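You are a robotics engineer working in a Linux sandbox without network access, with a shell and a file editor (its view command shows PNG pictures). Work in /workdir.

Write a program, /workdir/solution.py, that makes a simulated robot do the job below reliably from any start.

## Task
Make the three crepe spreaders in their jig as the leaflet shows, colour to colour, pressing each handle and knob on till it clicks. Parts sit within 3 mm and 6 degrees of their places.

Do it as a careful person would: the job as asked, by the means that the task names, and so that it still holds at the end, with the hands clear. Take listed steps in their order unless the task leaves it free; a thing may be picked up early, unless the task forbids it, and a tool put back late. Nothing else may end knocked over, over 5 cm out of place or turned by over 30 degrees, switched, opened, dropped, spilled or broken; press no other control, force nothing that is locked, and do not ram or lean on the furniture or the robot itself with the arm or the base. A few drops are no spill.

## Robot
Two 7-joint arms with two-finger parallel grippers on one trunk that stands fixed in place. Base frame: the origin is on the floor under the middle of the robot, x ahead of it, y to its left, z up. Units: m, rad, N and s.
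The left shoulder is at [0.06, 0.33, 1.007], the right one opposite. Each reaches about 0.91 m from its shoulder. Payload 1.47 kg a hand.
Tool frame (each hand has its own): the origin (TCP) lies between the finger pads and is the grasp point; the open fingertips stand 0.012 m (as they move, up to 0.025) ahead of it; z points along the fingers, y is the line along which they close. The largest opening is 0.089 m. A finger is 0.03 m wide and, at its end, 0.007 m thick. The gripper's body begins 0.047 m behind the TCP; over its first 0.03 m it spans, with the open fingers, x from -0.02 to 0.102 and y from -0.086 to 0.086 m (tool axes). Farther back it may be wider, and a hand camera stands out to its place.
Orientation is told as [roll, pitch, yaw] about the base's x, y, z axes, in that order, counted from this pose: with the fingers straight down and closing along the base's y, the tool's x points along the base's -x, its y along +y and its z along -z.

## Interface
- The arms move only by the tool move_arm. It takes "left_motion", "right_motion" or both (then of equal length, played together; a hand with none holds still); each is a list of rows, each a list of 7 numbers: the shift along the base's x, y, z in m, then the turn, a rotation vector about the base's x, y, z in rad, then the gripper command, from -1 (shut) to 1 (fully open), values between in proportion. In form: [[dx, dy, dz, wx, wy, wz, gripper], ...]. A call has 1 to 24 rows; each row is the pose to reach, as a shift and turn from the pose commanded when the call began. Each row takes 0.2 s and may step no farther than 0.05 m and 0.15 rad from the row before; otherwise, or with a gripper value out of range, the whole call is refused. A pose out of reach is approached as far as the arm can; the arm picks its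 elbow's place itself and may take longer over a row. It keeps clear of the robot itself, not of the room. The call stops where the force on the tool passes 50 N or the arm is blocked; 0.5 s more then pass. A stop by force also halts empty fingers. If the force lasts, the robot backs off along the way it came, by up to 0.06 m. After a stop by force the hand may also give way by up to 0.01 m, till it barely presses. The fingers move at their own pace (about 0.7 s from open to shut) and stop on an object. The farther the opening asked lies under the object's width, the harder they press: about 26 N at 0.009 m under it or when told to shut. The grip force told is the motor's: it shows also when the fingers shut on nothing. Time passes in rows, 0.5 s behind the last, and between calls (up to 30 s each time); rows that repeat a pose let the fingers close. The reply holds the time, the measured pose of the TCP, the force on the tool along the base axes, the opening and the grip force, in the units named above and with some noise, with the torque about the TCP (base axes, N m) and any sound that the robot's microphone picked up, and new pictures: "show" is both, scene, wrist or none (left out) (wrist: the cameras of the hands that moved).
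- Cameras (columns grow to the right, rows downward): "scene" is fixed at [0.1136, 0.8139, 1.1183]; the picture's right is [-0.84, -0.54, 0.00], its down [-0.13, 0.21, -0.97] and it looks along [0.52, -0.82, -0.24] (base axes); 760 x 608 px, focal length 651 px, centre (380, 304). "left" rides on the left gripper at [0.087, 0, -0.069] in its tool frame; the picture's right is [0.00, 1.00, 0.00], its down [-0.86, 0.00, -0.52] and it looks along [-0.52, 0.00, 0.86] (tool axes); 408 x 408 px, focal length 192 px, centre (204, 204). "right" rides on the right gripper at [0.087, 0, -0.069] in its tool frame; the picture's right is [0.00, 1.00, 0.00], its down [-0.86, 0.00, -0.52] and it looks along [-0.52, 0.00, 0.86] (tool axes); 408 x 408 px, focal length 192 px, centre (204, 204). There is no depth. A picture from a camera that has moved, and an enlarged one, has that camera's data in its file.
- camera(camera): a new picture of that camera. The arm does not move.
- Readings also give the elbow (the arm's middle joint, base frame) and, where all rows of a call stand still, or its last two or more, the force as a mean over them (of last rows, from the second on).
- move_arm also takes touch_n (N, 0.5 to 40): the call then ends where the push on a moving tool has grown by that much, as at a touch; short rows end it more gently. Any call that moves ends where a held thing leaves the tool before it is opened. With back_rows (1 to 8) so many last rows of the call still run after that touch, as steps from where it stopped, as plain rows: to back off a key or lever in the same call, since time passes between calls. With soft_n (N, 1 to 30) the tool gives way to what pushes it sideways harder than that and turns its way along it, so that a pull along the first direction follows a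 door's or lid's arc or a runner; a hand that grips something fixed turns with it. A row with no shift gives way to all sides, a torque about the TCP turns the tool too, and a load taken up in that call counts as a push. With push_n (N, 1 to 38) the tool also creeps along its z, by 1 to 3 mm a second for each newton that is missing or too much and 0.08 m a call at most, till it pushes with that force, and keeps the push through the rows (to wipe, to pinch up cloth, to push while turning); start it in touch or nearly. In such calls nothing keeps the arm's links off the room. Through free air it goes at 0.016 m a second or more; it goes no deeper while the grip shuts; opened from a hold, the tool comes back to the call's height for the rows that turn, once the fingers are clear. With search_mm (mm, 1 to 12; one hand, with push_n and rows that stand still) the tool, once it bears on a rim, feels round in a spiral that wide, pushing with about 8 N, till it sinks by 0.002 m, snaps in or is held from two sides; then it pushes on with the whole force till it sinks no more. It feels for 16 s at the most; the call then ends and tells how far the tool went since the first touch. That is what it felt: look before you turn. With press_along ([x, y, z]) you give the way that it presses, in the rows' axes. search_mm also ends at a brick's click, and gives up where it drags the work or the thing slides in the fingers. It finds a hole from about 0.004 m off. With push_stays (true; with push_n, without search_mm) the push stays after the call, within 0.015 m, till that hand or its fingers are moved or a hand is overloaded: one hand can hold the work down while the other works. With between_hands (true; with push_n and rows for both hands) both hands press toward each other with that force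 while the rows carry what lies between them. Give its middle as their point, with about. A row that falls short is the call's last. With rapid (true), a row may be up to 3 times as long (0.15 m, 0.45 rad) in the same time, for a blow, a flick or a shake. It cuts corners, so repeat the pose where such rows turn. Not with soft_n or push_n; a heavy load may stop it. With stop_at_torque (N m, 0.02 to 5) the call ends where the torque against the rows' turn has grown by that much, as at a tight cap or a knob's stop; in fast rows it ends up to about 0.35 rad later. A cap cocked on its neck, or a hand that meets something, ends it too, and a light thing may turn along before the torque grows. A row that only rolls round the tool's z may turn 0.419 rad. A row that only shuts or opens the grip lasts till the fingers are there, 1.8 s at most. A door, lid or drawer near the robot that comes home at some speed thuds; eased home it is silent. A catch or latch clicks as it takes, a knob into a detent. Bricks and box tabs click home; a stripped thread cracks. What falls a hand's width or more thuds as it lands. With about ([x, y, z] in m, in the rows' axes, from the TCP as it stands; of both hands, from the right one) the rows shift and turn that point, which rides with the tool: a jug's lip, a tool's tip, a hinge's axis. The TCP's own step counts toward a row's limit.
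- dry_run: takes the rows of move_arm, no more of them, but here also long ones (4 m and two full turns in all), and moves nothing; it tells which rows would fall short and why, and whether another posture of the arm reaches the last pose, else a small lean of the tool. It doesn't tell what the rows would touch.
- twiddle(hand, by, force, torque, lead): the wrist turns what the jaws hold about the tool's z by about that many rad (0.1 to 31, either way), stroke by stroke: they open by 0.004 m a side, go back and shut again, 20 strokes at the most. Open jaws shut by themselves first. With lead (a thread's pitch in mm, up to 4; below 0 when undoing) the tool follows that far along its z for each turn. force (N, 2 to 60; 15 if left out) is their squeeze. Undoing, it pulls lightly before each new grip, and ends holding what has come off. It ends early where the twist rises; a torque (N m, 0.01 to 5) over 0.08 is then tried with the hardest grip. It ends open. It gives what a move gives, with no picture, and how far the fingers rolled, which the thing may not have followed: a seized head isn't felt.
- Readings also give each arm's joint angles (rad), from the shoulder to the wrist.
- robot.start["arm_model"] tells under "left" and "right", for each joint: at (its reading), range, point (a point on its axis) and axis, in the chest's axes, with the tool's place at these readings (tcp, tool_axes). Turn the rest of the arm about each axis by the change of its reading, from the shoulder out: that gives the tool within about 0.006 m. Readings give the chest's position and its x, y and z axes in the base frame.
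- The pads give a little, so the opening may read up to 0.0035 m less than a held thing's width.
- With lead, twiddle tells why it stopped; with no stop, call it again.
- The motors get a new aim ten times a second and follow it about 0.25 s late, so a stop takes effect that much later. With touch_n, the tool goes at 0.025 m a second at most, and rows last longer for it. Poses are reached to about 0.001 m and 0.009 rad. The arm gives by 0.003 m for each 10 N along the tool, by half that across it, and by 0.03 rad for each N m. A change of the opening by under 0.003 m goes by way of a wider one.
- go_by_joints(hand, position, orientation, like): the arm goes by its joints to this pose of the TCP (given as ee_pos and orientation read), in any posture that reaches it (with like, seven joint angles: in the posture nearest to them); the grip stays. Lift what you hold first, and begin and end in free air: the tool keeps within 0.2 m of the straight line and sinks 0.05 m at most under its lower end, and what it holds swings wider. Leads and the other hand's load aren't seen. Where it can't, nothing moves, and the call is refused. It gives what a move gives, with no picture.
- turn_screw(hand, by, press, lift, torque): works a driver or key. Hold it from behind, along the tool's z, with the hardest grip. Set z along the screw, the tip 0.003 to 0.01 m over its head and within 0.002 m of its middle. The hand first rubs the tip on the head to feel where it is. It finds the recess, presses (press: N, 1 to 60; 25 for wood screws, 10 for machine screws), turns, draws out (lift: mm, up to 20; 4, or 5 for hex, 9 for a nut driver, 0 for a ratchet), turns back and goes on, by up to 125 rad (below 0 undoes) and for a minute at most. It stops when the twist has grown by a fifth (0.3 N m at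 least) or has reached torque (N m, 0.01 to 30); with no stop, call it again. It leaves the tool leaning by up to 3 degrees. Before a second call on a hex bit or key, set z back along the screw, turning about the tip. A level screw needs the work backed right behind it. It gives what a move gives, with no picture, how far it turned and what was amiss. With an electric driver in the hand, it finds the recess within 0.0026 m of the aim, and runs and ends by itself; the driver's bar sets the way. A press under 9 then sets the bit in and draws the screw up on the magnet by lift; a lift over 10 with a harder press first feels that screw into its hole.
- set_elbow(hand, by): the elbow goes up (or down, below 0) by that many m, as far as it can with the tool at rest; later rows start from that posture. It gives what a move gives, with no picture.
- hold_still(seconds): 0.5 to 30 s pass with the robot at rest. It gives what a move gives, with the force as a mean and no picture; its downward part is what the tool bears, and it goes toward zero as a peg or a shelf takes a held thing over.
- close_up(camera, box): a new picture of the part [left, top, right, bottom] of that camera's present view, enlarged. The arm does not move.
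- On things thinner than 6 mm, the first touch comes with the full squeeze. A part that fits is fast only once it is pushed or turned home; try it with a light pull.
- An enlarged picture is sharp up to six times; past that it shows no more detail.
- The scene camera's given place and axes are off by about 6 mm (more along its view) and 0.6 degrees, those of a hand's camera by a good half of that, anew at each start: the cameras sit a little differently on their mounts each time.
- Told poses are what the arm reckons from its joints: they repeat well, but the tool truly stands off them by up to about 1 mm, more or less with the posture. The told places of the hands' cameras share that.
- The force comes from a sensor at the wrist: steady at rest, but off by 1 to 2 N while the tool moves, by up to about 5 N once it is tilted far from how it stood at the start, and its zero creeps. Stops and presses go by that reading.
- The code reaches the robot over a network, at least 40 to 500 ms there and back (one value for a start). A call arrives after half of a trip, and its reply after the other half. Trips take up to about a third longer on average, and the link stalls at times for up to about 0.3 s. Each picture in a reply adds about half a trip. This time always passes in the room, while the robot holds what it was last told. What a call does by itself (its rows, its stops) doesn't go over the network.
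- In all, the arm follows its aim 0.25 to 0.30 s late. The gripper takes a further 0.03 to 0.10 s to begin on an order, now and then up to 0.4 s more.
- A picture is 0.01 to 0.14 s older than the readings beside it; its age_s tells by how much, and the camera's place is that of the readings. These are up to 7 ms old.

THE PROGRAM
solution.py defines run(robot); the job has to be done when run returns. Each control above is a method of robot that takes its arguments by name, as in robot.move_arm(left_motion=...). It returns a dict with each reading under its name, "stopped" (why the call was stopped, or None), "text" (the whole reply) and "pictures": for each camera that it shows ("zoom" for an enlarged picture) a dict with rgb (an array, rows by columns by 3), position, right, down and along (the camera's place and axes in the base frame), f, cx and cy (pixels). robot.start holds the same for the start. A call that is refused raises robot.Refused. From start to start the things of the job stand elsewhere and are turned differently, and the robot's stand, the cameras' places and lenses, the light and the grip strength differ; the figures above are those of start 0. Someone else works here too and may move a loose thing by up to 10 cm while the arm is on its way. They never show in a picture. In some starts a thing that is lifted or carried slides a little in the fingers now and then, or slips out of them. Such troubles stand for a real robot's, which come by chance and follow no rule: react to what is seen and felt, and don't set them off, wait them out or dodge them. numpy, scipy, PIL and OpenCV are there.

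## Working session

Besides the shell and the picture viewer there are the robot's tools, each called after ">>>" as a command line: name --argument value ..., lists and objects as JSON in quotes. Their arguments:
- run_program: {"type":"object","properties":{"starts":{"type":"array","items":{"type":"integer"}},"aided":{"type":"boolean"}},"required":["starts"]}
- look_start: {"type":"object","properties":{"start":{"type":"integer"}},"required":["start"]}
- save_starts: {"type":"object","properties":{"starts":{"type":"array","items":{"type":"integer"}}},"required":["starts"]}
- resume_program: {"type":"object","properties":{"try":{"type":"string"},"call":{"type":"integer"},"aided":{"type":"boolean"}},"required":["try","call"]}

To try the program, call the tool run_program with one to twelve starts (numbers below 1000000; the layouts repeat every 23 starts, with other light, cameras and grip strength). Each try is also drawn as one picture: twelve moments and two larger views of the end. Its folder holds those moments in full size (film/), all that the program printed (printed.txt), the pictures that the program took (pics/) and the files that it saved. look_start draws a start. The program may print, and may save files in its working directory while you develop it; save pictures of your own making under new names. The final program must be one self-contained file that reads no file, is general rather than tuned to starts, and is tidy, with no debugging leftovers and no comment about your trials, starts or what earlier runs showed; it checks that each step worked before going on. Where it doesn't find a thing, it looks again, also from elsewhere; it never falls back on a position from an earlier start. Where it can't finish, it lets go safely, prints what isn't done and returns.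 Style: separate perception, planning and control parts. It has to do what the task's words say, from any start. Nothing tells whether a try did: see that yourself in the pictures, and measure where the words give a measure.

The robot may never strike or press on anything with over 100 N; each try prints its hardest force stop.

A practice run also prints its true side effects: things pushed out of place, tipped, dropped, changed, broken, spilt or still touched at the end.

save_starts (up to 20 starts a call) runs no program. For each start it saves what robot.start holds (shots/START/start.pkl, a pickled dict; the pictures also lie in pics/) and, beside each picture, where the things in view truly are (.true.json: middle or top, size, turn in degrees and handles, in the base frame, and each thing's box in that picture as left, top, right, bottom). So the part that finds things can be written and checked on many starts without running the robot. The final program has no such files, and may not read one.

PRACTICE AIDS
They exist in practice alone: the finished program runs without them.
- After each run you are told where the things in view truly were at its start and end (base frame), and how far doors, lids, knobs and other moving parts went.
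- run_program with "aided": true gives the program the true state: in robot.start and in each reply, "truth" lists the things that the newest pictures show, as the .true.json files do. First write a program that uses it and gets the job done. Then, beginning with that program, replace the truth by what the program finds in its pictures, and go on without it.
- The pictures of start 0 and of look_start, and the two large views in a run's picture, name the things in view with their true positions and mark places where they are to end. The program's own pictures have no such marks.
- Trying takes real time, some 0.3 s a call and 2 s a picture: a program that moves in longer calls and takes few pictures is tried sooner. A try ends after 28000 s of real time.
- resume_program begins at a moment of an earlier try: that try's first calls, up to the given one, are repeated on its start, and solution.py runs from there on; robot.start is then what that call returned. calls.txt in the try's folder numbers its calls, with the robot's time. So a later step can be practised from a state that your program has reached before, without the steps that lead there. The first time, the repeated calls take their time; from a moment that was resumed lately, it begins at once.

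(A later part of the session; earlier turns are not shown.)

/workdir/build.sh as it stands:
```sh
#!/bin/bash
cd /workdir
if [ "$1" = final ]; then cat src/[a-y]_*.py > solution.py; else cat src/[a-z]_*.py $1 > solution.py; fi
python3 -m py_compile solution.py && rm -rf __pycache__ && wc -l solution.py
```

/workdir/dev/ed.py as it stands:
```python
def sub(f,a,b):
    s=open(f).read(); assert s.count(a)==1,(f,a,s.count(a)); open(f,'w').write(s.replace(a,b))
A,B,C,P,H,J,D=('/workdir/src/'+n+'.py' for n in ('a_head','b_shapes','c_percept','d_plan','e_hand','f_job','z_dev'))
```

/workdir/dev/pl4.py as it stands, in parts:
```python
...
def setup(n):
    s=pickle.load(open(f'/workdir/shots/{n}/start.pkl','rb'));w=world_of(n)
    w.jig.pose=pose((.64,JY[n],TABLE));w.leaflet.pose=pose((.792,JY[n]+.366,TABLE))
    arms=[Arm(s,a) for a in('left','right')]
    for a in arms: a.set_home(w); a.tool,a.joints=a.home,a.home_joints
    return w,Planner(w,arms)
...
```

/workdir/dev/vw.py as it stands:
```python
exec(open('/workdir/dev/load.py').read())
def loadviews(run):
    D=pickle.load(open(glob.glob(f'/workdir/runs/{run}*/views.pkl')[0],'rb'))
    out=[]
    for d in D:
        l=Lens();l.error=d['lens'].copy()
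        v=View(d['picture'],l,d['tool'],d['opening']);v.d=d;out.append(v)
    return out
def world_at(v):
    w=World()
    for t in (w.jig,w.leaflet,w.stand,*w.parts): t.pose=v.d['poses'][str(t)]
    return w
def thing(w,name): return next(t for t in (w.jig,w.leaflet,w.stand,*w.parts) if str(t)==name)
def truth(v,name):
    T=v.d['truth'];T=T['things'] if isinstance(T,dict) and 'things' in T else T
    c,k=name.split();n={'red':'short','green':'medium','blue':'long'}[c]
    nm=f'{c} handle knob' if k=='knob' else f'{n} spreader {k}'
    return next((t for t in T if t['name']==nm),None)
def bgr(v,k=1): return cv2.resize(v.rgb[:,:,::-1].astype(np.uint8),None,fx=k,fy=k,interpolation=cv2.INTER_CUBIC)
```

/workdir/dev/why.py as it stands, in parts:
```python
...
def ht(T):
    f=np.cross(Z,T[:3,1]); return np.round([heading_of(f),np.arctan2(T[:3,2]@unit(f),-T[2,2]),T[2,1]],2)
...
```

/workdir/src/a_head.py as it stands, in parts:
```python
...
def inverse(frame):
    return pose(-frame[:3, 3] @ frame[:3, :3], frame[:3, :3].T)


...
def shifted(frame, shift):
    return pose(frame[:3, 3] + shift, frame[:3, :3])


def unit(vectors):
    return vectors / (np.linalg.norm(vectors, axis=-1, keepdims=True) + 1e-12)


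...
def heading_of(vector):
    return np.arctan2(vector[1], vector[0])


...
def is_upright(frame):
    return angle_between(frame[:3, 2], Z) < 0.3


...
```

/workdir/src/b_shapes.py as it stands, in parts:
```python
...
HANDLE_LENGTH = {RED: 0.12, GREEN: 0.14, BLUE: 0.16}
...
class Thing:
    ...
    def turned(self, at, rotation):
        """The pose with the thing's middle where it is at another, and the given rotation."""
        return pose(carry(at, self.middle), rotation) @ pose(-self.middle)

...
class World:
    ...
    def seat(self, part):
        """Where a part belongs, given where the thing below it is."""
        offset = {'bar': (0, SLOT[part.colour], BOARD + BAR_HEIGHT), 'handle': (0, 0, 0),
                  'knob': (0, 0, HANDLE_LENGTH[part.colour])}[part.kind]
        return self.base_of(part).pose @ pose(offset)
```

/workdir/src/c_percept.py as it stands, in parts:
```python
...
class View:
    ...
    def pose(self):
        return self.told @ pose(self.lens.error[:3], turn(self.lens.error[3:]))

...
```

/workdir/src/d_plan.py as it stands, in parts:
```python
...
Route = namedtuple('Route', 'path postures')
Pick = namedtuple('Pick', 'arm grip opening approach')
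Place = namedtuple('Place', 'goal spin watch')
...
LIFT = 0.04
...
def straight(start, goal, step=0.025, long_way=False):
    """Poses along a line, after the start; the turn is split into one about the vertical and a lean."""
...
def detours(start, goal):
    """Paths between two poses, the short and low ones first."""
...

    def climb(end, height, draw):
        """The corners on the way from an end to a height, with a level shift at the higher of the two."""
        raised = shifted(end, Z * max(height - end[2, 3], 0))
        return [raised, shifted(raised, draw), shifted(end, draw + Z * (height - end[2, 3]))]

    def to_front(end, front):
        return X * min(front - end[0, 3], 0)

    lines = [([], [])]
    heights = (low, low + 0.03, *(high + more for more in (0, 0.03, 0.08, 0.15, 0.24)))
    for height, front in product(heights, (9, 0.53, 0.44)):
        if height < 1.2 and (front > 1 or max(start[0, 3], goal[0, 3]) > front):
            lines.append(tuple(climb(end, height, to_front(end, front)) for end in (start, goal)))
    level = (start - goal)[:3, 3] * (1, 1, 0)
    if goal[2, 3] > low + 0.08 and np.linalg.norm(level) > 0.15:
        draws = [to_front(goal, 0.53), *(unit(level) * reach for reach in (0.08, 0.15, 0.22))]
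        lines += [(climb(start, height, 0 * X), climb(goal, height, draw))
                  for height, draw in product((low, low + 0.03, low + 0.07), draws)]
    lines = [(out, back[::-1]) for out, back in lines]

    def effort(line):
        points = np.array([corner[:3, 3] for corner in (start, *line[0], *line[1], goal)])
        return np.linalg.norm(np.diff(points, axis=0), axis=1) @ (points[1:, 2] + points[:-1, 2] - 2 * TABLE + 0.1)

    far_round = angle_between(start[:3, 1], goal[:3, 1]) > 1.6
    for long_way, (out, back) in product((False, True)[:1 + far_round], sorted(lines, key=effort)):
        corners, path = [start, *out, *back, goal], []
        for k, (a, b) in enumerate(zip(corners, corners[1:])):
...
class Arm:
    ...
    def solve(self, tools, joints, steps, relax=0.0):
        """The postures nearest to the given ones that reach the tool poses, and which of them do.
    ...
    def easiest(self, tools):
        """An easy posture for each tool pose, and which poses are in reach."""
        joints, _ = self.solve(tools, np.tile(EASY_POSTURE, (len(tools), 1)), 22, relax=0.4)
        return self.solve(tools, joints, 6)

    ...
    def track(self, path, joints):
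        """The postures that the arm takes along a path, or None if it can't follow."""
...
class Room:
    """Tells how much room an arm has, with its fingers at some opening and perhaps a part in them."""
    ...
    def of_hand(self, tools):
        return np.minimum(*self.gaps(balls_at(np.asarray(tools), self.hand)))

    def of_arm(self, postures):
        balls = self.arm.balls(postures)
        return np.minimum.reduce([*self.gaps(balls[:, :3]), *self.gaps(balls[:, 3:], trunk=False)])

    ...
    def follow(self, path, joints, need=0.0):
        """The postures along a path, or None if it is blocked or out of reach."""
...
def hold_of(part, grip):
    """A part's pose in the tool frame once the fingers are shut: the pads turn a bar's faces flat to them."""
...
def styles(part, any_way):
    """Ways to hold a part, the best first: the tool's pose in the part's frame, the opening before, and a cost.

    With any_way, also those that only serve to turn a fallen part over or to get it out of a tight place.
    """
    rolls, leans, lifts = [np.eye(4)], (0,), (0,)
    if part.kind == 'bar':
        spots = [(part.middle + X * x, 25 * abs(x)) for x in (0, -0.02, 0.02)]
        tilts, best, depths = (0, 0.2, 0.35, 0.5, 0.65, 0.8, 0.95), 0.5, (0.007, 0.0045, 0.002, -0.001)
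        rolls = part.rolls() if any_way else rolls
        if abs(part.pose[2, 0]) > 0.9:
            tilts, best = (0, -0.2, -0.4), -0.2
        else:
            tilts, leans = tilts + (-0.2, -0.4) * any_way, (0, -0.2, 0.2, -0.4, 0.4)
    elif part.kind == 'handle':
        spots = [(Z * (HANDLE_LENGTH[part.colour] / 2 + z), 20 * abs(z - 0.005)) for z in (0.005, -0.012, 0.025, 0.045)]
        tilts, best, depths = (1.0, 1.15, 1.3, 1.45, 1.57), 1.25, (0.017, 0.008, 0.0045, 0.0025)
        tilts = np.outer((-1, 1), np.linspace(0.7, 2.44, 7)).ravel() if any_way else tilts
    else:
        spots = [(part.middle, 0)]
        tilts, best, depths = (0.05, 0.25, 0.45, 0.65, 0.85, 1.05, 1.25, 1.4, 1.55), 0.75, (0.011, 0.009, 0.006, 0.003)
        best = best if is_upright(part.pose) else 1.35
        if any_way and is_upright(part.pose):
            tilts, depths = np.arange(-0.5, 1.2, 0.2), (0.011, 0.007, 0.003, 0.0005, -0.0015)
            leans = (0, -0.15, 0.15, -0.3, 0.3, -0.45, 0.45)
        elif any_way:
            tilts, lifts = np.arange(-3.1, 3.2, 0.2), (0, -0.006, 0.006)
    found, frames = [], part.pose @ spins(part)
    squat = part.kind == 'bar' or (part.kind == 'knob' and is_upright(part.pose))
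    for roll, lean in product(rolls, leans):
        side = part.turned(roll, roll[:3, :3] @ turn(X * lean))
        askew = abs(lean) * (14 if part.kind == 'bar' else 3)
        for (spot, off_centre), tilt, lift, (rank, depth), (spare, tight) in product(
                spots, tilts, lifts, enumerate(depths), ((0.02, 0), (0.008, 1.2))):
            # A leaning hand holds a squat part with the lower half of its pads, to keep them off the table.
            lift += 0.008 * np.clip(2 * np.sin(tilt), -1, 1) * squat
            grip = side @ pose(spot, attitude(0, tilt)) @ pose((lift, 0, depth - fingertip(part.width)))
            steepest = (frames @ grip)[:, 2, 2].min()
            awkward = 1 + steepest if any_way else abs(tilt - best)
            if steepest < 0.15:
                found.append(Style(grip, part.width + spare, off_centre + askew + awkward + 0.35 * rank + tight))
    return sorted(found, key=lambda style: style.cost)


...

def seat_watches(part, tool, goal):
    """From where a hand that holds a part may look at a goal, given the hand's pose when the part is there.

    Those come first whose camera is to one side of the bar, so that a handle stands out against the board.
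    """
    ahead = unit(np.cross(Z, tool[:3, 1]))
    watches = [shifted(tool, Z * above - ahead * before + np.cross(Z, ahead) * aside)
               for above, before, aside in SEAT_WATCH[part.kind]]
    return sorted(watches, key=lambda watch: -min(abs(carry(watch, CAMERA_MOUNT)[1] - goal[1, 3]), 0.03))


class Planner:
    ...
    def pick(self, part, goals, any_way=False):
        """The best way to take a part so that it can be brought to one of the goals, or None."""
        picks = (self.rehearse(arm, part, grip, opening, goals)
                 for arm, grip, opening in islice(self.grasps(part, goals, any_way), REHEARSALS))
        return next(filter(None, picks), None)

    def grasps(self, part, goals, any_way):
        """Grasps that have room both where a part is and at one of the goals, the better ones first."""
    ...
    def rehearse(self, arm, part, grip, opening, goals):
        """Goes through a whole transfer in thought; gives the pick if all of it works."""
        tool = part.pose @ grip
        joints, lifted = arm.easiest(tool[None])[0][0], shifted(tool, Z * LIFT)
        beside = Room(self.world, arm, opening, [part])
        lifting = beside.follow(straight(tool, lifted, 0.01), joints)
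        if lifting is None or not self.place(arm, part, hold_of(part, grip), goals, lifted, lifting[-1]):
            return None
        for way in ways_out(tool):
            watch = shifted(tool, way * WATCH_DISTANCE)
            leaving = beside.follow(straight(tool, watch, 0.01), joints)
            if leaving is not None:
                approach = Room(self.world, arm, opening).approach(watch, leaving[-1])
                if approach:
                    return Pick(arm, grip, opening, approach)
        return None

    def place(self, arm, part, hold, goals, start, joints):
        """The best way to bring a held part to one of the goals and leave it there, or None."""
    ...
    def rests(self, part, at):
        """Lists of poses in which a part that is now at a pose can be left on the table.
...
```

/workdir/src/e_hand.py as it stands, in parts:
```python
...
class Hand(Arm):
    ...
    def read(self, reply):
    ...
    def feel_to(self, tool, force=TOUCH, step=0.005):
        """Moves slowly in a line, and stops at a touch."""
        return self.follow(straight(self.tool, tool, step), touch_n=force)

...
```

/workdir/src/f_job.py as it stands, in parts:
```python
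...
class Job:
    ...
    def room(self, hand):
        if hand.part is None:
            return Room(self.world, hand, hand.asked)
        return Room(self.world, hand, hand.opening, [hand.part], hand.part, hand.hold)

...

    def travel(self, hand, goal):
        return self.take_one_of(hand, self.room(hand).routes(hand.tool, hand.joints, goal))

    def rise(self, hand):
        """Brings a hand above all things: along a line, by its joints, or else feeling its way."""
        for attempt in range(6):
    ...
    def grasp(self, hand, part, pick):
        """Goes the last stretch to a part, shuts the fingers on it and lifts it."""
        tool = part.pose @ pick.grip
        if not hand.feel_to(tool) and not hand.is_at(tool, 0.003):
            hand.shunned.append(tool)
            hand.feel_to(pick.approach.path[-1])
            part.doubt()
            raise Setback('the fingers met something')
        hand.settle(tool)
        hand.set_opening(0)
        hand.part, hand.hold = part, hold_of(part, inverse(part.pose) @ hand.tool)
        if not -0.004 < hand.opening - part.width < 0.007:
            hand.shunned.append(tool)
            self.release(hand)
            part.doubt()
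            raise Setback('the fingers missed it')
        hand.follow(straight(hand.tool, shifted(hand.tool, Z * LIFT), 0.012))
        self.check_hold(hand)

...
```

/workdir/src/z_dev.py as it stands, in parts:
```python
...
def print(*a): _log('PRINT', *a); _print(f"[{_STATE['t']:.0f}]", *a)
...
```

```bash
cd /workdir && export OMP_NUM_THREADS=1 OPENBLAS_NUM_THREADS=1 && cat dev/lay.py && cat > dev/pl5.py <<'EOF'
import sys
__name__='x'
src=open('/workdir/dev/pl4.py').read().split('tot=[]')[0]
exec(src)
for spec in sys.argv[1:]:
    n,k=map(int,spec.split(':'))
    w,P=setup(n)
    for p in w.parts[:6+k]: p.pose=w.seat(p)
    part=w.parts[6+k]
    p=P.pick(part,[w.seat(part)])
    tool=part.pose@p.grip;hold=inverse(p.grip);up=shifted(tool,Z*LIFT);q=p.arm.solve(up[None],p.arm.easiest(tool[None])[0],10)[0][0]
    pl=P.place(p.arm,part,hold,[w.seat(part)],up,q)
    R=Room(w,p.arm,part.width,[part],part,hold)
    f=lambda T:np.round([*T[:3,3],heading_of(np.cross(Z,T[:3,1])),np.arccos(-T[2,2])],2)
    print(spec,p.arm.side,f(up),'->',f(pl.watch),'stand',w.stand.pose[:3,3].round(2) if w.stand.pose is not None else None,'jig y',w.jig.pose[1,3])
    first,last=R.of_hand([up,pl.watch])
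    for i,path in enumerate(detours(up,pl.watch)):
        a,b=(np.linalg.norm(path[:,:2,3]-e[:2,3],axis=1) for e in (up,pl.watch))
        g=R.of_hand(path);res=[]
        for berth in R.berths:
            need=np.minimum(np.minimum(first+.2*a,last+.2*b),berth)-.004
            res.append(round((g-need).min(),3))
        ps=p.arm.track(path,q)
        pts=np.vstack([up[:3,3],path[:,:3,3]]);L=np.linalg.norm(np.diff(pts,axis=0),axis=1);h=pts[1:,2]-.769
        print('  ',i,'len %.2f high %.2f'%(L.sum(),L[h>.12].sum()),res,'worst at',path[(g-need).argmin(),:3,3].round(2),'notrack' if ps is None else 'arm %.3f'%R.of_arm(ps).min())
        if res[0]>=0 and ps is not None and R.of_arm(ps).min()>0: break
EOF
timeout 500 python3 dev/pl5.py 1:0 2:1 10:1 12:0 18:2
```

```text
exec(open('/workdir/dev/load.py').read())
COL={'short':RED,'medium':GREEN,'long':BLUE,'red':RED,'green':GREEN,'blue':BLUE}
def truth_of(n):
    T={}
    for f in glob.glob(f'/workdir/shots/{n}/pics/*.true.json'):
        for t in json.load(open(f))['things']: T[t['name']]=t
    return T
def world_of(n):
    w=World();T=truth_of(n)
    for name,t in T.items():
        k=name.split();c=np.array(t['centre']);yaw=np.radians(t['yaw'])
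        if k[-1]=='bar': w.bars[COL[k[0]]].pose=pose((*c[:2],.76),turn(Z*(yaw+np.pi/2)))
        elif k[-1]=='handle': w.handles[COL[k[0]]].pose=pose((*c[:2],.762)); w.stand.pose=pose((*c[:2],TABLE),turn(Z*yaw)) if k[0]=='long' else w.stand.pose
        elif k[-1]=='knob': w.knobs[COL[k[0]]].pose=pose((*c[:2],TABLE))
    return w
if __name__=='__main__':
    out={}
    for n in range(23):
        s=pickle.load(open(f'/workdir/shots/{n}/start.pkl','rb'));w=world_of(n)
        V=[mkview(s['pictures'][c],Lens()) for c in ('left','right')]
        sc=View(s['pictures']['scene'],Lens(),pose((0,0,5)),0.08)
        lf=find_leaflet(V);w.leaflet.pose=lf
        f=find_upright(w.jig,V,w)
        f2=find_upright(w.jig,[sc],w) if f is None else None
        print(n,fs(f),'|',fs(f2),'|',None if lf is None else (lf[:3,3],round(heading_of(lf[:3,0]),2)))
        out[n]=((f or f2).pose if (f or f2) else None,lf)
    pickle.dump(out,open('/workdir/dev/jigs.pkl','wb'))
1:0 right [ 0.59 -0.43  0.81 -0.26  0.85] -> [ 0.61  0.06  0.95 -0.26  0.85] stand [ 0.69 -0.38  0.74] jig y -0.074
   0 len 0.63 high 0.07 [np.float64(-0.04), np.float64(-0.023)] worst at [ 0.6  -0.09  0.81] notrack
   1 len 0.63 high 0.15 [np.float64(-0.04), np.float64(-0.023)] worst at [ 0.6  -0.09  0.81] notrack
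   2 len 0.51 high 0.24 [np.float64(-0.04), np.float64(-0.023)] worst at [ 0.6  -0.08  0.91] notrack
   3 len 0.63 high 0.07 [np.float64(-0.04), np.float64(-0.023)] worst at [ 0.6  -0.09  0.84] notrack
   4 len 0.71 high 0.15 [np.float64(-0.03), np.float64(-0.013)] worst at [ 0.56 -0.16  0.81] notrack
   5 len 0.63 high 0.22 [np.float64(-0.04), np.float64(-0.023)] worst at [ 0.6  -0.09  0.81] notrack
   6 len 0.63 high 0.15 [np.float64(-0.04), np.float64(-0.023)] worst at [ 0.6  -0.09  0.84] notrack
   7 len 0.77 high 0.15 [np.float64(-0.027), np.float64(-0.01)] worst at [ 0.53 -0.18  0.81] notrack
   8 len 0.63 high 0.29 [np.float64(-0.037), np.float64(-0.02)] worst at [ 0.6  -0.16  0.81] notrack
   9 len 0.63 high 0.22 [np.float64(-0.04), np.float64(-0.023)] worst at [ 0.6  -0.09  0.84] notrack
   10 len 0.71 high 0.14 [np.float64(0.0), np.float64(0.016)] worst at [0.61 0.06 0.95] notrack
   11 len 0.63 high 0.29 [np.float64(-0.037), np.float64(-0.02)] worst at [ 0.6  -0.16  0.84] notrack
   12 len 0.63 high 0.15 [np.float64(-0.04), np.float64(-0.023)] worst at [ 0.6  -0.09  0.88] notrack
   13 len 0.77 high 0.14 [np.float64(0.002), np.float64(0.016)] worst at [0.61 0.06 0.95] notrack
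   14 len 0.63 high 0.22 [np.float64(-0.04), np.float64(-0.023)] worst at [ 0.6  -0.09  0.88] notrack
   15 len 0.63 high 0.29 [np.float64(-0.037), np.float64(-0.02)] worst at [ 0.6  -0.16  0.88] notrack
   16 len 0.71 high 0.15 [np.float64(0.002), np.float64(0.016)] worst at [0.61 0.06 0.95] notrack
   17 len 0.95 high 0.24 [np.float64(0.002), np.float64(0.016)] worst at [0.61 0.06 0.95] notrack
   18 len 0.63 high 0.56 [np.float64(-0.036), np.float64(-0.019)] worst at [ 0.6  -0.16  0.95] notrack
   19 len 0.95 high 0.23 [np.float64(0.004), np.float64(0.016)] worst at [0.61 0.06 0.95] notrack
   20 len 0.69 high 0.62 [np.float64(-0.017), np.float64(0.0)] worst at [ 0.6  -0.16  0.98] notrack
   21 len 0.77 high 0.70 [np.float64(0.004), np.float64(0.016)] worst at [0.61 0.06 0.95] notrack
   22 len 0.83 high 0.75 [np.float64(0.004), np.float64(0.016)] worst at [0.61 0.06 0.95] notrack
   23 len 0.95 high 0.88 [np.float64(0.004), np.float64(0.016)] worst at [0.61 0.06 0.95] arm 0.007
2:1 right [ 0.86 -0.31  0.81  0.    0.65] -> [0.6  0.01 0.97 0.   0.65] stand [ 0.68 -0.28  0.74] jig y -0.025
   0 len 0.58 high 0.09 [np.float64(-0.081), np.float64(-0.064)] worst at [ 0.69 -0.1   0.81] arm 0.026
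   1 len 0.45 high 0.25 [np.float64(-0.048), np.float64(-0.031)] worst at [ 0.72 -0.13  0.9 ] arm 0.058
   2 len 0.58 high 0.09 [np.float64(-0.081), np.float64(-0.064)] worst at [ 0.69 -0.1   0.84] arm 0.049
   3 len 0.58 high 0.17 [np.float64(-0.081), np.float64(-0.064)] worst at [ 0.71 -0.12  0.81] arm 0.027
   4 len 0.58 high 0.17 [np.float64(-0.081), np.float64(-0.064)] worst at [ 0.71 -0.12  0.84] arm 0.049
   5 len 0.58 high 0.24 [np.float64(-0.08), np.float64(-0.063)] worst at [ 0.71 -0.12  0.81] arm 0.026
   6 len 0.69 high 0.16 [np.float64(-0.075), np.float64(-0.058)] worst at [ 0.69 -0.14  0.81] arm 0.043
   7 len 0.58 high 0.24 [np.float64(-0.08), np.float64(-0.063)] worst at [ 0.71 -0.12  0.84] arm 0.049
   8 len 0.58 high 0.31 [np.float64(-0.058), np.float64(-0.041)] worst at [ 0.74 -0.16  0.81] arm 0.026
   9 len 0.58 high 0.17 [np.float64(-0.074), np.float64(-0.057)] worst at [ 0.68 -0.08  0.88] arm 0.070
   10 len 0.69 high 0.16 [np.float64(-0.075), np.float64(-0.058)] worst at [ 0.69 -0.14  0.84] arm 0.062
   11 len 0.58 high 0.31 [np.float64(-0.054), np.float64(-0.037)] worst at [ 0.74 -0.16  0.84] arm 0.049
   12 len 0.58 high 0.24 [np.float64(-0.067), np.float64(-0.05)] worst at [ 0.69 -0.1   0.88] arm 0.070
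   13 len 0.88 high 0.16 [np.float64(-0.023), np.float64(-0.006)] worst at [ 0.53 -0.11  0.81] arm 0.102
   14 len 0.58 high 0.31 [np.float64(-0.039), np.float64(-0.022)] worst at [ 0.74 -0.16  0.88] arm 0.070
   15 len 0.69 high 0.16 [np.float64(-0.073), np.float64(-0.056)] worst at [ 0.69 -0.14  0.88] arm 0.082
   16 len 0.58 high 0.51 [np.float64(-0.02), np.float64(-0.003)] worst at [ 0.63 -0.02  0.97] arm 0.106
   17 len 0.88 high 0.16 [np.float64(0.003), np.float64(0.014)] worst at [0.6  0.01 0.97] notrack
   18 len 1.06 high 0.25 [np.float64(-0.02), np.float64(-0.003)] worst at [ 0.71 -0.31  0.81] arm 0.029
   19 len 0.64 high 0.57 [np.float64(0.0), np.float64(0.014)] worst at [0.6  0.01 0.97] arm 0.106
10:1 right [ 0.71 -0.37  0.81  0.    0.85] -> [0.6  0.11 0.97 0.   0.85] stand [ 0.61 -0.2   0.74] jig y 0.075
   0 len 0.66 high 0.09 [np.float64(-0.058), np.float64(-0.041)] worst at [ 0.62 -0.01  0.81] arm 0.079
   1 len 0.66 high 0.17 [np.float64(-0.059), np.float64(-0.042)] worst at [ 0.62 -0.01  0.81] arm 0.080
   2 len 0.52 high 0.27 [np.float64(-0.048), np.float64(-0.031)] worst at [ 0.63 -0.02  0.92] arm 0.084
   3 len 0.66 high 0.09 [np.float64(-0.052), np.float64(-0.035)] worst at [ 0.63 -0.03  0.84] arm 0.060
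   4 len 0.74 high 0.16 [np.float64(-0.03), np.float64(-0.013)] worst at [ 0.57 -0.    0.81] notrack
   5 len 0.66 high 0.24 [np.float64(-0.053), np.float64(-0.036)] worst at [ 0.63 -0.03  0.81] arm 0.079
   6 len 0.66 high 0.17 [np.float64(-0.049), np.float64(-0.032)] worst at [ 0.63 -0.03  0.84] arm 0.060
   7 len 0.66 high 0.24 [np.float64(-0.052), np.float64(-0.035)] worst at [ 0.63 -0.03  0.84] arm 0.060
   8 len 0.66 high 0.31 [np.float64(-0.039), np.float64(-0.022)] worst at [ 0.62 -0.    0.97] arm 0.079
   9 len 0.74 high 0.15 [np.float64(-0.021), np.float64(-0.004)] worst at [ 0.59 -0.05  0.84] notrack
   10 len 0.89 high 0.16 [np.float64(-0.025), np.float64(-0.008)] worst at [ 0.53 -0.01  0.81] notrack
   11 len 0.66 high 0.17 [np.float64(-0.049), np.float64(-0.032)] worst at [ 0.63 -0.03  0.88] arm 0.058
   12 len 0.66 high 0.31 [np.float64(-0.039), np.float64(-0.022)] worst at [ 0.62 -0.    0.97] arm 0.060
   13 len 0.66 high 0.24 [np.float64(-0.052), np.float64(-0.035)] worst at [ 0.63 -0.03  0.88] arm 0.058
   14 len 0.66 high 0.31 [np.float64(-0.039), np.float64(-0.022)] worst at [ 0.62 -0.    0.97] arm 0.058
   15 len 0.74 high 0.16 [np.float64(-0.021), np.float64(-0.004)] worst at [ 0.59 -0.05  0.88] arm 0.058
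   16 len 0.89 high 0.15 [np.float64(0.002), np.float64(0.013)] worst at [0.6  0.11 0.97] notrack
   17 len 1.07 high 0.25 [np.float64(-0.024), np.float64(-0.007)] worst at [ 0.44 -0.2   0.81] notrack
   18 len 0.66 high 0.59 [np.float64(-0.039), np.float64(-0.022)] worst at [ 0.62 -0.01  0.97] arm 0.055
   19 len 1.07 high 0.24 [np.float64(0.004), np.float64(0.013)] worst at [0.6  0.11 0.97] notrack
   20 len 0.72 high 0.65 [np.float64(-0.01), np.float64(0.007)] worst at [ 0.62 -0.01  1.  ] arm 0.055
   21 len 0.89 high 0.82 [np.float64(0.004), np.float64(0.013)] worst at [0.6  0.11 0.97] notrack
   22 len 0.82 high 0.75 [np.float64(0.004), np.float64(0.013)] worst at [0.6  0.11 0.97] arm 0.055
12:0 right [ 0.84 -0.06  0.81  0.26  0.85] -> [0.61 0.16 0.95 0.26 0.85] stand [ 0.63 -0.15  0.74] jig y 0.127
   0 len 0.46 high 0.07 [np.float64(-0.079), np.float64(-0.063)] worst at [0.7  0.08 0.81] arm 0.027
   1 len 0.35 high 0.16 [np.float64(-0.072), np.float64(-0.055)] worst at [0.72 0.06 0.88] arm 0.051
   2 len 0.46 high 0.07 [np.float64(-0.079), np.float64(-0.063)] worst at [0.7  0.08 0.84] arm 0.041
   3 len 0.46 high 0.15 [np.float64(-0.082), np.float64(-0.066)] worst at [0.7  0.07 0.81] arm 0.027
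   4 len 0.46 high 0.15 [np.float64(-0.082), np.float64(-0.066)] worst at [0.7  0.07 0.84] arm 0.041
   5 len 0.46 high 0.22 [np.float64(-0.078), np.float64(-0.061)] worst at [0.73 0.04 0.81] arm 0.027
   6 len 0.46 high 0.22 [np.float64(-0.078), np.float64(-0.061)] worst at [0.73 0.04 0.84] arm 0.041
   7 len 0.60 high 0.15 [np.float64(-0.079), np.float64(-0.062)] worst at [0.71 0.04 0.81] arm 0.043
   8 len 0.46 high 0.15 [np.float64(-0.077), np.float64(-0.062)] worst at [0.7  0.07 0.88] arm 0.063
   9 len 0.46 high 0.29 [np.float64(-0.045), np.float64(-0.028)] worst at [0.77 0.01 0.81] arm 0.029
   10 len 0.46 high 0.22 [np.float64(-0.074), np.float64(-0.057)] worst at [0.72 0.06 0.88] arm 0.063
   11 len 0.46 high 0.29 [np.float64(-0.044), np.float64(-0.027)] worst at [0.77 0.01 0.84] arm 0.043
   12 len 0.46 high 0.29 [np.float64(-0.035), np.float64(-0.022)] worst at [0.64 0.13 0.95] arm 0.063
   13 len 0.60 high 0.14 [np.float64(-0.079), np.float64(-0.062)] worst at [0.71 0.04 0.84] arm 0.055
   14 len 0.75 high 0.15 [np.float64(-0.025), np.float64(-0.01)] worst at [0.53 0.06 0.81] arm 0.076
   15 len 0.46 high 0.39 [np.float64(-0.029), np.float64(-0.023)] worst at [0.64 0.13 0.95] arm 0.074
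   16 len 0.60 high 0.15 [np.float64(-0.079), np.float64(-0.062)] worst at [0.71 0.04 0.88] arm 0.071
   17 len 0.75 high 0.14 [np.float64(-0.001), np.float64(0.004)] worst at [0.61 0.16 0.95] arm 0.074
   18 len 0.52 high 0.45 [np.float64(0.001), np.float64(0.004)] worst at [0.61 0.16 0.95] arm 0.074
18:2 right [0.43 0.08 0.81 1.05 0.65] -> [ 0.68 -0.1   0.99  1.57  0.65] stand [ 0.75 -0.29  0.74] jig y 0.026
   0 len 0.49 high 0.11 [np.float64(-0.064), np.float64(-0.047)] worst at [ 0.64 -0.07  0.81] arm 0.000
   1 len 0.36 high 0.21 [np.float64(-0.049), np.float64(-0.032)] worst at [ 0.63 -0.07  0.95] arm 0.002
   2 len 0.49 high 0.11 [np.float64(-0.052), np.float64(-0.035)] worst at [ 0.6  -0.05  0.84] arm 0.001
   3 len 0.49 high 0.19 [np.float64(-0.055), np.float64(-0.038)] worst at [ 0.6  -0.04  0.81] arm 0.002
   4 len 0.49 high 0.19 [np.float64(-0.055), np.float64(-0.038)] worst at [ 0.6  -0.04  0.84] arm 0.004
   5 len 0.49 high 0.26 [np.float64(-0.031), np.float64(-0.014)] worst at [ 0.56 -0.01  0.81] arm 0.003
   6 len 0.49 high 0.19 [np.float64(-0.055), np.float64(-0.038)] worst at [ 0.6  -0.04  0.88] arm 0.007
   7 len 0.49 high 0.26 [np.float64(-0.031), np.float64(-0.014)] worst at [ 0.56 -0.01  0.84] arm 0.005
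   8 len 0.53 high 0.26 [np.float64(-0.023), np.float64(-0.006)] worst at [ 0.52 -0.08  0.81] arm -0.059
   9 len 0.53 high 0.26 [np.float64(-0.023), np.float64(-0.006)] worst at [ 0.52 -0.08  0.81] arm -0.059
   10 len 0.49 high 0.26 [np.float64(-0.031), np.float64(-0.014)] worst at [ 0.56 -0.01  0.88] arm 0.008
   11 len 0.53 high 0.26 [np.float64(-0.007), np.float64(0.01)] worst at [ 0.63 -0.1   0.99] arm -0.057
   12 len 0.53 high 0.26 [np.float64(-0.007), np.float64(0.01)] worst at [ 0.63 -0.1   0.99] arm -0.057
   13 len 0.49 high 0.33 [np.float64(-0.02), np.float64(-0.003)] worst at [ 0.64 -0.07  0.99] arm 0.002
   14 len 0.49 high 0.33 [np.float64(-0.02), np.float64(-0.003)] worst at [ 0.64 -0.07  0.99] arm 0.004
   15 len 0.49 high 0.33 [np.float64(-0.02), np.float64(-0.003)] worst at [ 0.64 -0.07  0.99] arm 0.007
   16 len 0.53 high 0.26 [np.float64(-0.007), np.float64(0.01)] worst at [ 0.63 -0.1   0.99] arm -0.052
   17 len 0.49 high 0.42 [np.float64(-0.02), np.float64(-0.003)] worst at [ 0.64 -0.07  0.99] arm 0.011
   18 len 0.60 high 0.35 [np.float64(-0.007), np.float64(0.01)] worst at [ 0.63 -0.1   0.99] arm -0.087
   19 len 0.60 high 0.35 [np.float64(-0.007), np.float64(0.01)] worst at [ 0.63 -0.1   0.99] arm -0.084
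   20 len 0.53 high 0.47 [np.float64(-0.007), np.float64(0.01)] worst at [ 0.63 -0.1   0.99] arm -0.052
   21 len 0.55 high 0.48 [np.float64(0.004), np.float64(0.015)] worst at [ 0.68 -0.1   0.99] arm 0.013
```

```bash
cd /workdir && export OMP_NUM_THREADS=1 OPENBLAS_NUM_THREADS=1 && cp -r src /tmp/src_before_ctx && cat > /tmp/e1.py <<'EOF'
exec(open('/workdir/dev/ed.py').read())
sub(P,'''    def climb(end, height, draw):
        """The corners on the way from an end to a height, with a level shift at the higher of the two."""
        raised = shifted(end, Z * max(height - end[2, 3], 0))
        return [raised, shifted(raised, draw), shifted(end, draw + Z * (height - end[2, 3]))]

    def to_front(end, front):
        return X * min(front - end[0, 3], 0)

''','''    def climb(end, height, front):
        """The corners on the way from an end to a height, drawn back to a front line at the higher of the two."""
        raised, draw = shifted(end, Z * max(height - end[2, 3], 0)), X * min(front - end[0, 3], 0)
        return [raised, shifted(raised, draw), shifted(end, draw + Z * (height - end[2, 3]))]

''')
sub(P,'''            lines.append(tuple(climb(end, height, to_front(end, front)) for end in (start, goal)))
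    level = (start - goal)[:3, 3] * (1, 1, 0)
    if goal[2, 3] > low + 0.08 and np.linalg.norm(level) > 0.15:
        draws = [to_front(goal, 0.53), *(unit(level) * reach for reach in (0.08, 0.15, 0.22))]
        lines += [(climb(start, height, 0 * X), climb(goal, height, draw))
                  for height, draw in product((low, low + 0.03, low + 0.07), draws)]
    lines = [(out, back[::-1]) for out, back in lines]
''','''            lines.append((climb(start, height, front), climb(goal, height, front)[::-1]))
''')
sub(P,"Pick = namedtuple('Pick', 'arm grip opening approach')","Pick = namedtuple('Pick', 'arm grip opening approach lift')")
sub(P,'''        joints, lifted = arm.easiest(tool[None])[0][0], shifted(tool, Z * LIFT)
        beside = Room(self.world, arm, opening, [part])
        lifting = beside.follow(straight(tool, lifted, 0.01), joints)
        if lifting is None or not self.place(arm, part, hold_of(part, grip), goals, lifted, lifting[-1]):
            return None
''','''        joints = arm.easiest(tool[None])[0][0]
        beside = Room(self.world, arm, opening, [part])
        for lift in lifts(part, tool):
            lifting = beside.follow(straight(tool, shifted(tool, lift), 0.01), joints)
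            if lifting is not None:
                break
        if lifting is None or not self.place(arm, part, hold_of(part, grip), goals, shifted(tool, lift), lifting[-1]):
            return None
''')
sub(P,"return Pick(arm, grip, opening, approach)","return Pick(arm, grip, opening, approach, lift)")
sub(P,'''def seat_watches(part, tool, goal):''','''def lifts(part, tool):
    """Shifts that lift a grasped part clear: straight up, or for a knob also along steep fingers."""
    back = -tool[:3, 2]
    return [Z * LIFT] + [back * LIFT / back[2]] * (part.kind == 'knob' and back[2] > 0.7)


def seat_watches(part, tool, goal):''')
sub(P,"rolls, leans, lifts = [np.eye(4)], (0,), (0,)","rolls, leans, rises = [np.eye(4)], (0,), (0,)")
sub(P,"tilts, lifts = np.arange(-3.1, 3.2, 0.2), (0, -0.006, 0.006)","tilts, rises = np.arange(-3.1, 3.2, 0.2), (0, -0.006, 0.006)")
sub(P,'''tilt, lift, (rank, depth), (spare, tight) in product(
                spots, tilts, lifts, enumerate''','''tilt, rise, (rank, depth), (spare, tight) in product(
                spots, tilts, rises, enumerate''')
sub(P,"lift += 0.008 * np.clip","rise += 0.008 * np.clip")
sub(P,"pose((lift, 0, depth - fingertip","pose((rise, 0, depth - fingertip")
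sub(J,"hand.follow(straight(hand.tool, shifted(hand.tool, Z * LIFT), 0.012))","hand.follow(straight(hand.tool, shifted(hand.tool, pick.lift), 0.012))")
sub(J,'''    def travel(self, hand, goal):
''','''    def travel(self, hand, goal):
        """Brings a hand to a pose by a clear route; a held part that is still in a hole is first drawn out of it."""
        if hand.part is not None and self.room(hand).of_hand([hand.tool])[0] < 0:
            hand.feel_to(shifted(hand.tool, Z * LIFT), force=15)
''')
EOF
python3 /tmp/e1.py && ./build.sh && cat > /tmp/t1.py <<'EOF'
import sys
sys.argv=['x','018_start92','80','blue knob'];__name__='x'
exec(open('/workdir/dev/why.py').read())
t=time.time()
p=P.pick(part,next(P.rests(part,part.pose)),True);print(p and (p.arm.side,ht(part.pose@p.grip),p.lift),time.time()-t)
part.pose=part.turned(part.pose,np.eye(3))
p=P.pick(part,next(P.rests(part,part.pose)),True);print(p and (p.arm.side,ht(part.pose@p.grip),p.lift),time.time()-t)
EOF
timeout 500 python3 /tmp/t1.py; timeout 300 python3 dev/why.py 018_start97 75 'green handle'
```

```text
2158 solution.py
[ 0.6436 -0.109   0.7512] [0. 0. 1.] leaflet [0.828 0.22  0.74 ] 0.019999999999999844 jig [ 0.6422 -0.0749  0.7402]
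[0.6176 0.0959 0.762 ] [0.9364 0.351  0.0021] leaflet [0.754 0.357 0.74 ] 0.1599999999999998 jig [0.6399 0.0754 0.7379]
left 10752 free 15 free&reach 4 &slack 4 &armroom 4
   gap 0.0011 [ 0.36 -0.29  0.04] op 0.023 slack 0.34 arm 0.068 [0.6774 0.1193 0.7831]
   gap 0.0011 [-2.78  0.29 -0.04] op 0.023 slack 0.34 arm 0.069 [0.6774 0.1193 0.7831]
   gap 0.0006 [ 0.36 -0.29  0.04] op 0.023 slack 0.35 arm 0.066 [0.6769 0.119  0.7812]
   gap 0.0006 [-2.78  0.29 -0.04] op 0.023 slack 0.35 arm 0.067 [0.6769 0.119  0.7812]
   BAD gap 0.0013 [-2.78  0.3   0.22] False slack -0.20 arm 0.068
   BAD gap 0.0011 [ 0.36 -0.3  -0.22] False slack 0.07 arm 0.074
   BAD gap 0.0011 [-2.78  0.3   0.22] False slack -0.04 arm 0.075
right 10752 free 15 free&reach 0 &slack 0 &armroom 0
   gap -0.0023 [0.36 0.87 0.04] op 0.023 slack 1.02 arm 0.066 [0.6559 0.1109 0.7762]
   gap -0.0024 [-2.78 -0.59  0.22] op 0.023 slack 0.19 arm 0.035 [0.662  0.1083 0.78  ]
   gap -0.0024 [ 0.36  0.59 -0.22] op 0.023 slack 1.00 arm 0.035 [0.662  0.1083 0.78  ]
   gap -0.0031 [0.36 0.87 0.04] op 0.035 slack 1.02 arm 0.066 [0.6559 0.1109 0.7762]
   BAD gap 0.0013 [-2.78  0.3   0.22] False slack -0.10 arm 0.027
   BAD gap 0.0011 [ 0.36 -0.29  0.04] False slack -0.01 arm 0.035
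   BAD gap 0.0011 [-2.78  0.29 -0.04] False slack -0.34 arm 0.040Traceback (most recent call last):
  File "/tmp/t1.py", line 5, in <module>
    p=P.pick(part,next(P.rests(part,part.pose)),True);print(p and (p.arm.side,ht(part.pose@p.grip),p.lift),time.time()-t)
  File "/workdir/src/d_plan.py", line 397, in pick
    return next(filter(None, picks), None)
  File "/workdir/src/d_plan.py", line 395, in <genexpr>
    picks = (self.rehearse(arm, part, grip, opening, goals)
             ~~~~~~~~~~~~~^^^^^^^^^^^^^^^^^^^^^^^^^^^^^^^^^
  File "/workdir/src/d_plan.py", line 422, in rehearse
    for lift in lifts(part, tool):
                ~~~~~^^^^^^^^^^^^
  File "/workdir/src/d_plan.py", line 363, in lifts
    return [Z * LIFT] + [back * LIFT / back[2]] * (part.kind == 'knob' and back[2] > 0.7)
                        ~~~~~~~~~~~~~~~~~~~~~~~~^~~~~~~~~~~~~~~~~~~~~~~~~~~~~~~~~~~~~~~~~
TypeError: can't multiply sequence by non-int of type 'numpy.bool'
```

```bash
cd /workdir && export OMP_NUM_THREADS=1 OPENBLAS_NUM_THREADS=1 && cat > /tmp/e2.py <<'EOF'
exec(open('/workdir/dev/ed.py').read())
sub(P,'''    """Shifts that lift a grasped part clear: straight up, or for a knob also along steep fingers."""
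    back = -tool[:3, 2]
    return [Z * LIFT] + [back * LIFT / back[2]] * (part.kind == 'knob' and back[2] > 0.7)
''','''    """Shifts that lift a grasped part clear: straight up, or along steep fingers unless it stands in a hole."""
    back = -tool[:3, 2]
    if back[2] < 0.7 or (part.kind == 'handle' and is_upright(part.pose)):
        return (Z * LIFT,)
    return Z * LIFT, back * LIFT / back[2]
''')
EOF
python3 /tmp/e2.py && ./build.sh && timeout 500 python3 /tmp/t1.py; cat > /tmp/t2.py <<'EOF'
import sys
sys.argv=['x','018_start97','75','green handle'];__name__='x'
exec(open('/workdir/dev/why.py').read())
for goals in P.rests(part,part.pose):
    t=time.time()
    G=list(islice(P.grasps(part,goals,True),40));print(len(G),[(a.side,ht(part.pose@g)) for a,g,o in G][:5])
    p=P.pick(part,goals,True);print(p and (p.arm.side,ht(part.pose@p.grip),p.lift),time.time()-t)
for x in w.parts: print(x,x.pose[:3,3].round(3),x.fitted)
EOF
timeout 500 python3 /tmp/t2.py
```

```text
2160 solution.py
[ 0.6436 -0.109   0.7512] [0. 0. 1.] leaflet [0.828 0.22  0.74 ] 0.019999999999999844 jig [ 0.6422 -0.0749  0.7402]
('left', array([-1.57, -0.11, -0.43]), array([-0.0193, -0.0045,  0.04  ])) 9.358060121536255
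('left', array([-1.57, -0.11, -0.43]), array([-0.0193, -0.0045,  0.04  ])) 22.03359866142273
[0.6176 0.0959 0.762 ] [0.9364 0.351  0.0021] leaflet [0.754 0.357 0.74 ] 0.1599999999999998 jig [0.6399 0.0754 0.7379]
2 [('left', array([ 0.36, -0.29,  0.04])), ('left', array([-2.78,  0.29, -0.04]))]
None 12.03972840309143
0 []
None 4.257246732711792
red bar [0.641 0.16  0.771] False
green bar [0.641 0.075 0.77 ] False
blue bar [ 0.641 -0.011  0.77 ] False
red handle [0.641 0.16  0.771] False
green handle [0.618 0.096 0.762] False
blue handle [ 0.641 -0.011  0.77 ] False
red knob [ 0.718 -0.36   0.74 ] False
green knob [ 0.548 -0.159  0.74 ] False
blue knob [ 0.484 -0.177  0.74 ] False
```

```bash
cd /workdir && export OMP_NUM_THREADS=1 OPENBLAS_NUM_THREADS=1 && cat > /tmp/e3.py <<'EOF'
exec(open('/workdir/dev/ed.py').read())
sub(P,'''        spots = [(Z * (HANDLE_LENGTH[part.colour] / 2 + z), 20 * abs(z - 0.005)) for z in (0.005, -0.012, 0.025, 0.045)]
''','''        half = HANDLE_LENGTH[part.colour] / 2
        offsets = (0.005, -0.012, 0.025, 0.045) + (half - 0.005, -0.035, 0.008 - half) * any_way
        spots = [(Z * (half + offset), 20 * abs(offset - 0.005)) for offset in offsets]
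''')
EOF
python3 /tmp/e3.py && ./build.sh && timeout 500 python3 /tmp/t2.py; cat dev/pl3.py
```

```text
2162 solution.py
[0.6176 0.0959 0.762 ] [0.9364 0.351  0.0021] leaflet [0.754 0.357 0.74 ] 0.1599999999999998 jig [0.6399 0.0754 0.7379]
14 [('left', array([-2.78, -0.  , -0.04])), ('left', array([-2.78, -0.  , -0.04])), ('left', array([0.36, 0.29, 0.04])), ('left', array([-2.78, -0.29, -0.04])), ('left', array([ 0.36,  0.3 , -0.22]))]
('left', array([0.36, 0.29, 0.04]), array([0.  , 0.  , 0.04])) 11.784600257873535
4 [('left', array([-2.78, -0.  , -0.04])), ('left', array([-2.78, -0.  , -0.04])), ('left', array([-2.78, -0.  , -0.04])), ('left', array([-2.78, -0.  , -0.04]))]
None 19.706333875656128
red bar [0.641 0.16  0.771] False
green bar [0.641 0.075 0.77 ] False
blue bar [ 0.641 -0.011  0.77 ] False
red handle [0.641 0.16  0.771] False
green handle [0.618 0.096 0.762] False
blue handle [ 0.641 -0.011  0.77 ] False
red knob [ 0.718 -0.36   0.74 ] False
green knob [ 0.548 -0.159  0.74 ] False
blue knob [ 0.484 -0.177  0.74 ] False
import sys
__name__='x'
exec(open('/workdir/dev/lay.py').read())
JY={0:-.074,1:-.074,2:-.025,3:.077,4:.026,5:.08,6:-.074,7:.026,8:.075,9:.026,10:.075,11:.026,12:.127,13:.08,14:.026,15:-.074,16:-.074,17:.125,18:.026,19:.026,20:-.074,21:.077,22:.026}
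kind,seed,count=sys.argv[1],int(sys.argv[2]),int(sys.argv[3]);where=sys.argv[4] if len(sys.argv)>4 else 'any'
def setup(n):
    s=pickle.load(open(f'/workdir/shots/{n}/start.pkl','rb'));w=world_of(n)
    w.jig.pose=pose((.64,JY[n],TABLE));w.leaflet.pose=pose((.792,JY[n]+.366,TABLE))
    arms=[Arm(s,a) for a in('left','right')]
    for a in arms: a.set_home(w); a.tool,a.joints=a.home,a.home_joints
    return w,Planner(w,arms)
def drop(w,part,rng):
    for _ in range(5000):
        a=part.pose[:2,3];b=w.seat(part)[:2,3]
        xy=b+rng.uniform(-1,1,2)*(.1,.1) if where=='jig' else a+(b-a)*rng.uniform(0,1)+rng.normal(0,.04,2)
        R={'knob':[turn(Y*1.571),turn(Y*1.571),turn(Y*2.6),np.eye(3),turn(Y*3.14)][rng.choice(5,p=[.3,.3,.25,.1,.05])],'handle':turn(Y*1.571),'bar':turn(X*1.571*rng.choice([0,1,3,2],p=[.2,.3,.3,.2]))}[kind]
        B=Boxes(w.boxes([part]));best=None;yaw=rng.uniform(0,6.28)
        for h in (0,.012,.026,.032):
            at=pose((*xy,0),turn(Z*yaw))@part.lying(R,TABLE+h);c=carry(at,part.shape.balls[:,:3])
            if (B.distance(c)-part.shape.balls[:,3]).min()>-.0005:
                if h<.02 or kind!='knob': return at
                break
def settle(part,at):
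    R=at[:3,:3]
    if kind=='knob' and is_upright(at): R=np.eye(3)
    if kind=='bar':
        k=max(((i,s) for i in (0,1,2) for s in (1,-1)),key=lambda t:t[1]*R[2,t[0]]);u=k[1]*R[:,k[0]]
        R=turn(unit(np.cross(u,Z))*angle_between(u,Z))@R
    return pose((*carry(at,part.middle)[:2],0))@part.lying(R,TABLE)
def st(part): c=carry(part.pose,part.middle);return f"({c[0]:.3f},{c[1]-JY[n]:.3f},{c[2]:.3f} t{np.degrees(angle_between(part.pose[:3,2],Z)):.0f} h{heading_of(part.pose[:3,0 if kind=='bar' else 2]):.1f})"
for it in range(seed,seed+count):
    rng=np.random.default_rng(it);n=int(rng.integers(23));w,P=setup(n)
    part=getattr(w,kind+'s')[int(rng.integers(3))]
    for p in w.parts[:w.parts.index(part)]: p.pose=w.seat(p)
    part.pose=drop(w,part,rng);t=time.time();out=[];ok=False
    for step in range(5):
        out.append(st(part))
        p=P.pick(part,[w.seat(part)])
        if p: ok=True;out.append(f'-> {p.arm.side[0]}+{(p.opening-part.width)*1000:.0f} d{(p.grip[:3,2]@(p.grip[:3,3]-part.middle)+fingertip(part.width))*1000:.0f} tau{angle_between(p.grip[:3,2],-Z):.2f}');break
        true=part.pose;p=next(filter(None,(P.pick(part,g,True) for g in P.rests(part,part.pose))),None)
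        if p is None and kind=='knob':
            part.pose=part.turned(part.pose,np.eye(3));p=P.pick(part,next(P.rests(part,part.pose)),True);out.append('ball')
        if p is None: break
        tool=part.pose@p.grip;hold=inverse(tool)@true;up=shifted(tool,Z*LIFT);q=p.arm.solve(up[None],p.arm.easiest(tool[None])[0],10)[0][0]
        pl=next(filter(None,(P.place(p.arm,part,hold,g,up,q) for g in P.rests(part,up@hold))),None)
        if pl is None: out.append('noplace');break
        out.append(f'{p.arm.side[0]}+{(p.opening-part.width)*1000:.0f} d{(p.grip[:3,2]@(p.grip[:3,3]-part.middle)+fingertip(part.width))*1000:.0f} t{np.degrees(angle_between(pl.goal[:3,2],Z)):.0f}{'E%.1f'%heading_of(-pl.goal[:3,2]) if abs(pl.goal[2,0])>.9 else ''}')
        part.pose=settle(part,pl.goal@pl.spin)
    print(it,n,part,'OK' if ok else 'FAIL',*out,f'{time.time()-t:.0f}s',flush=True)
```

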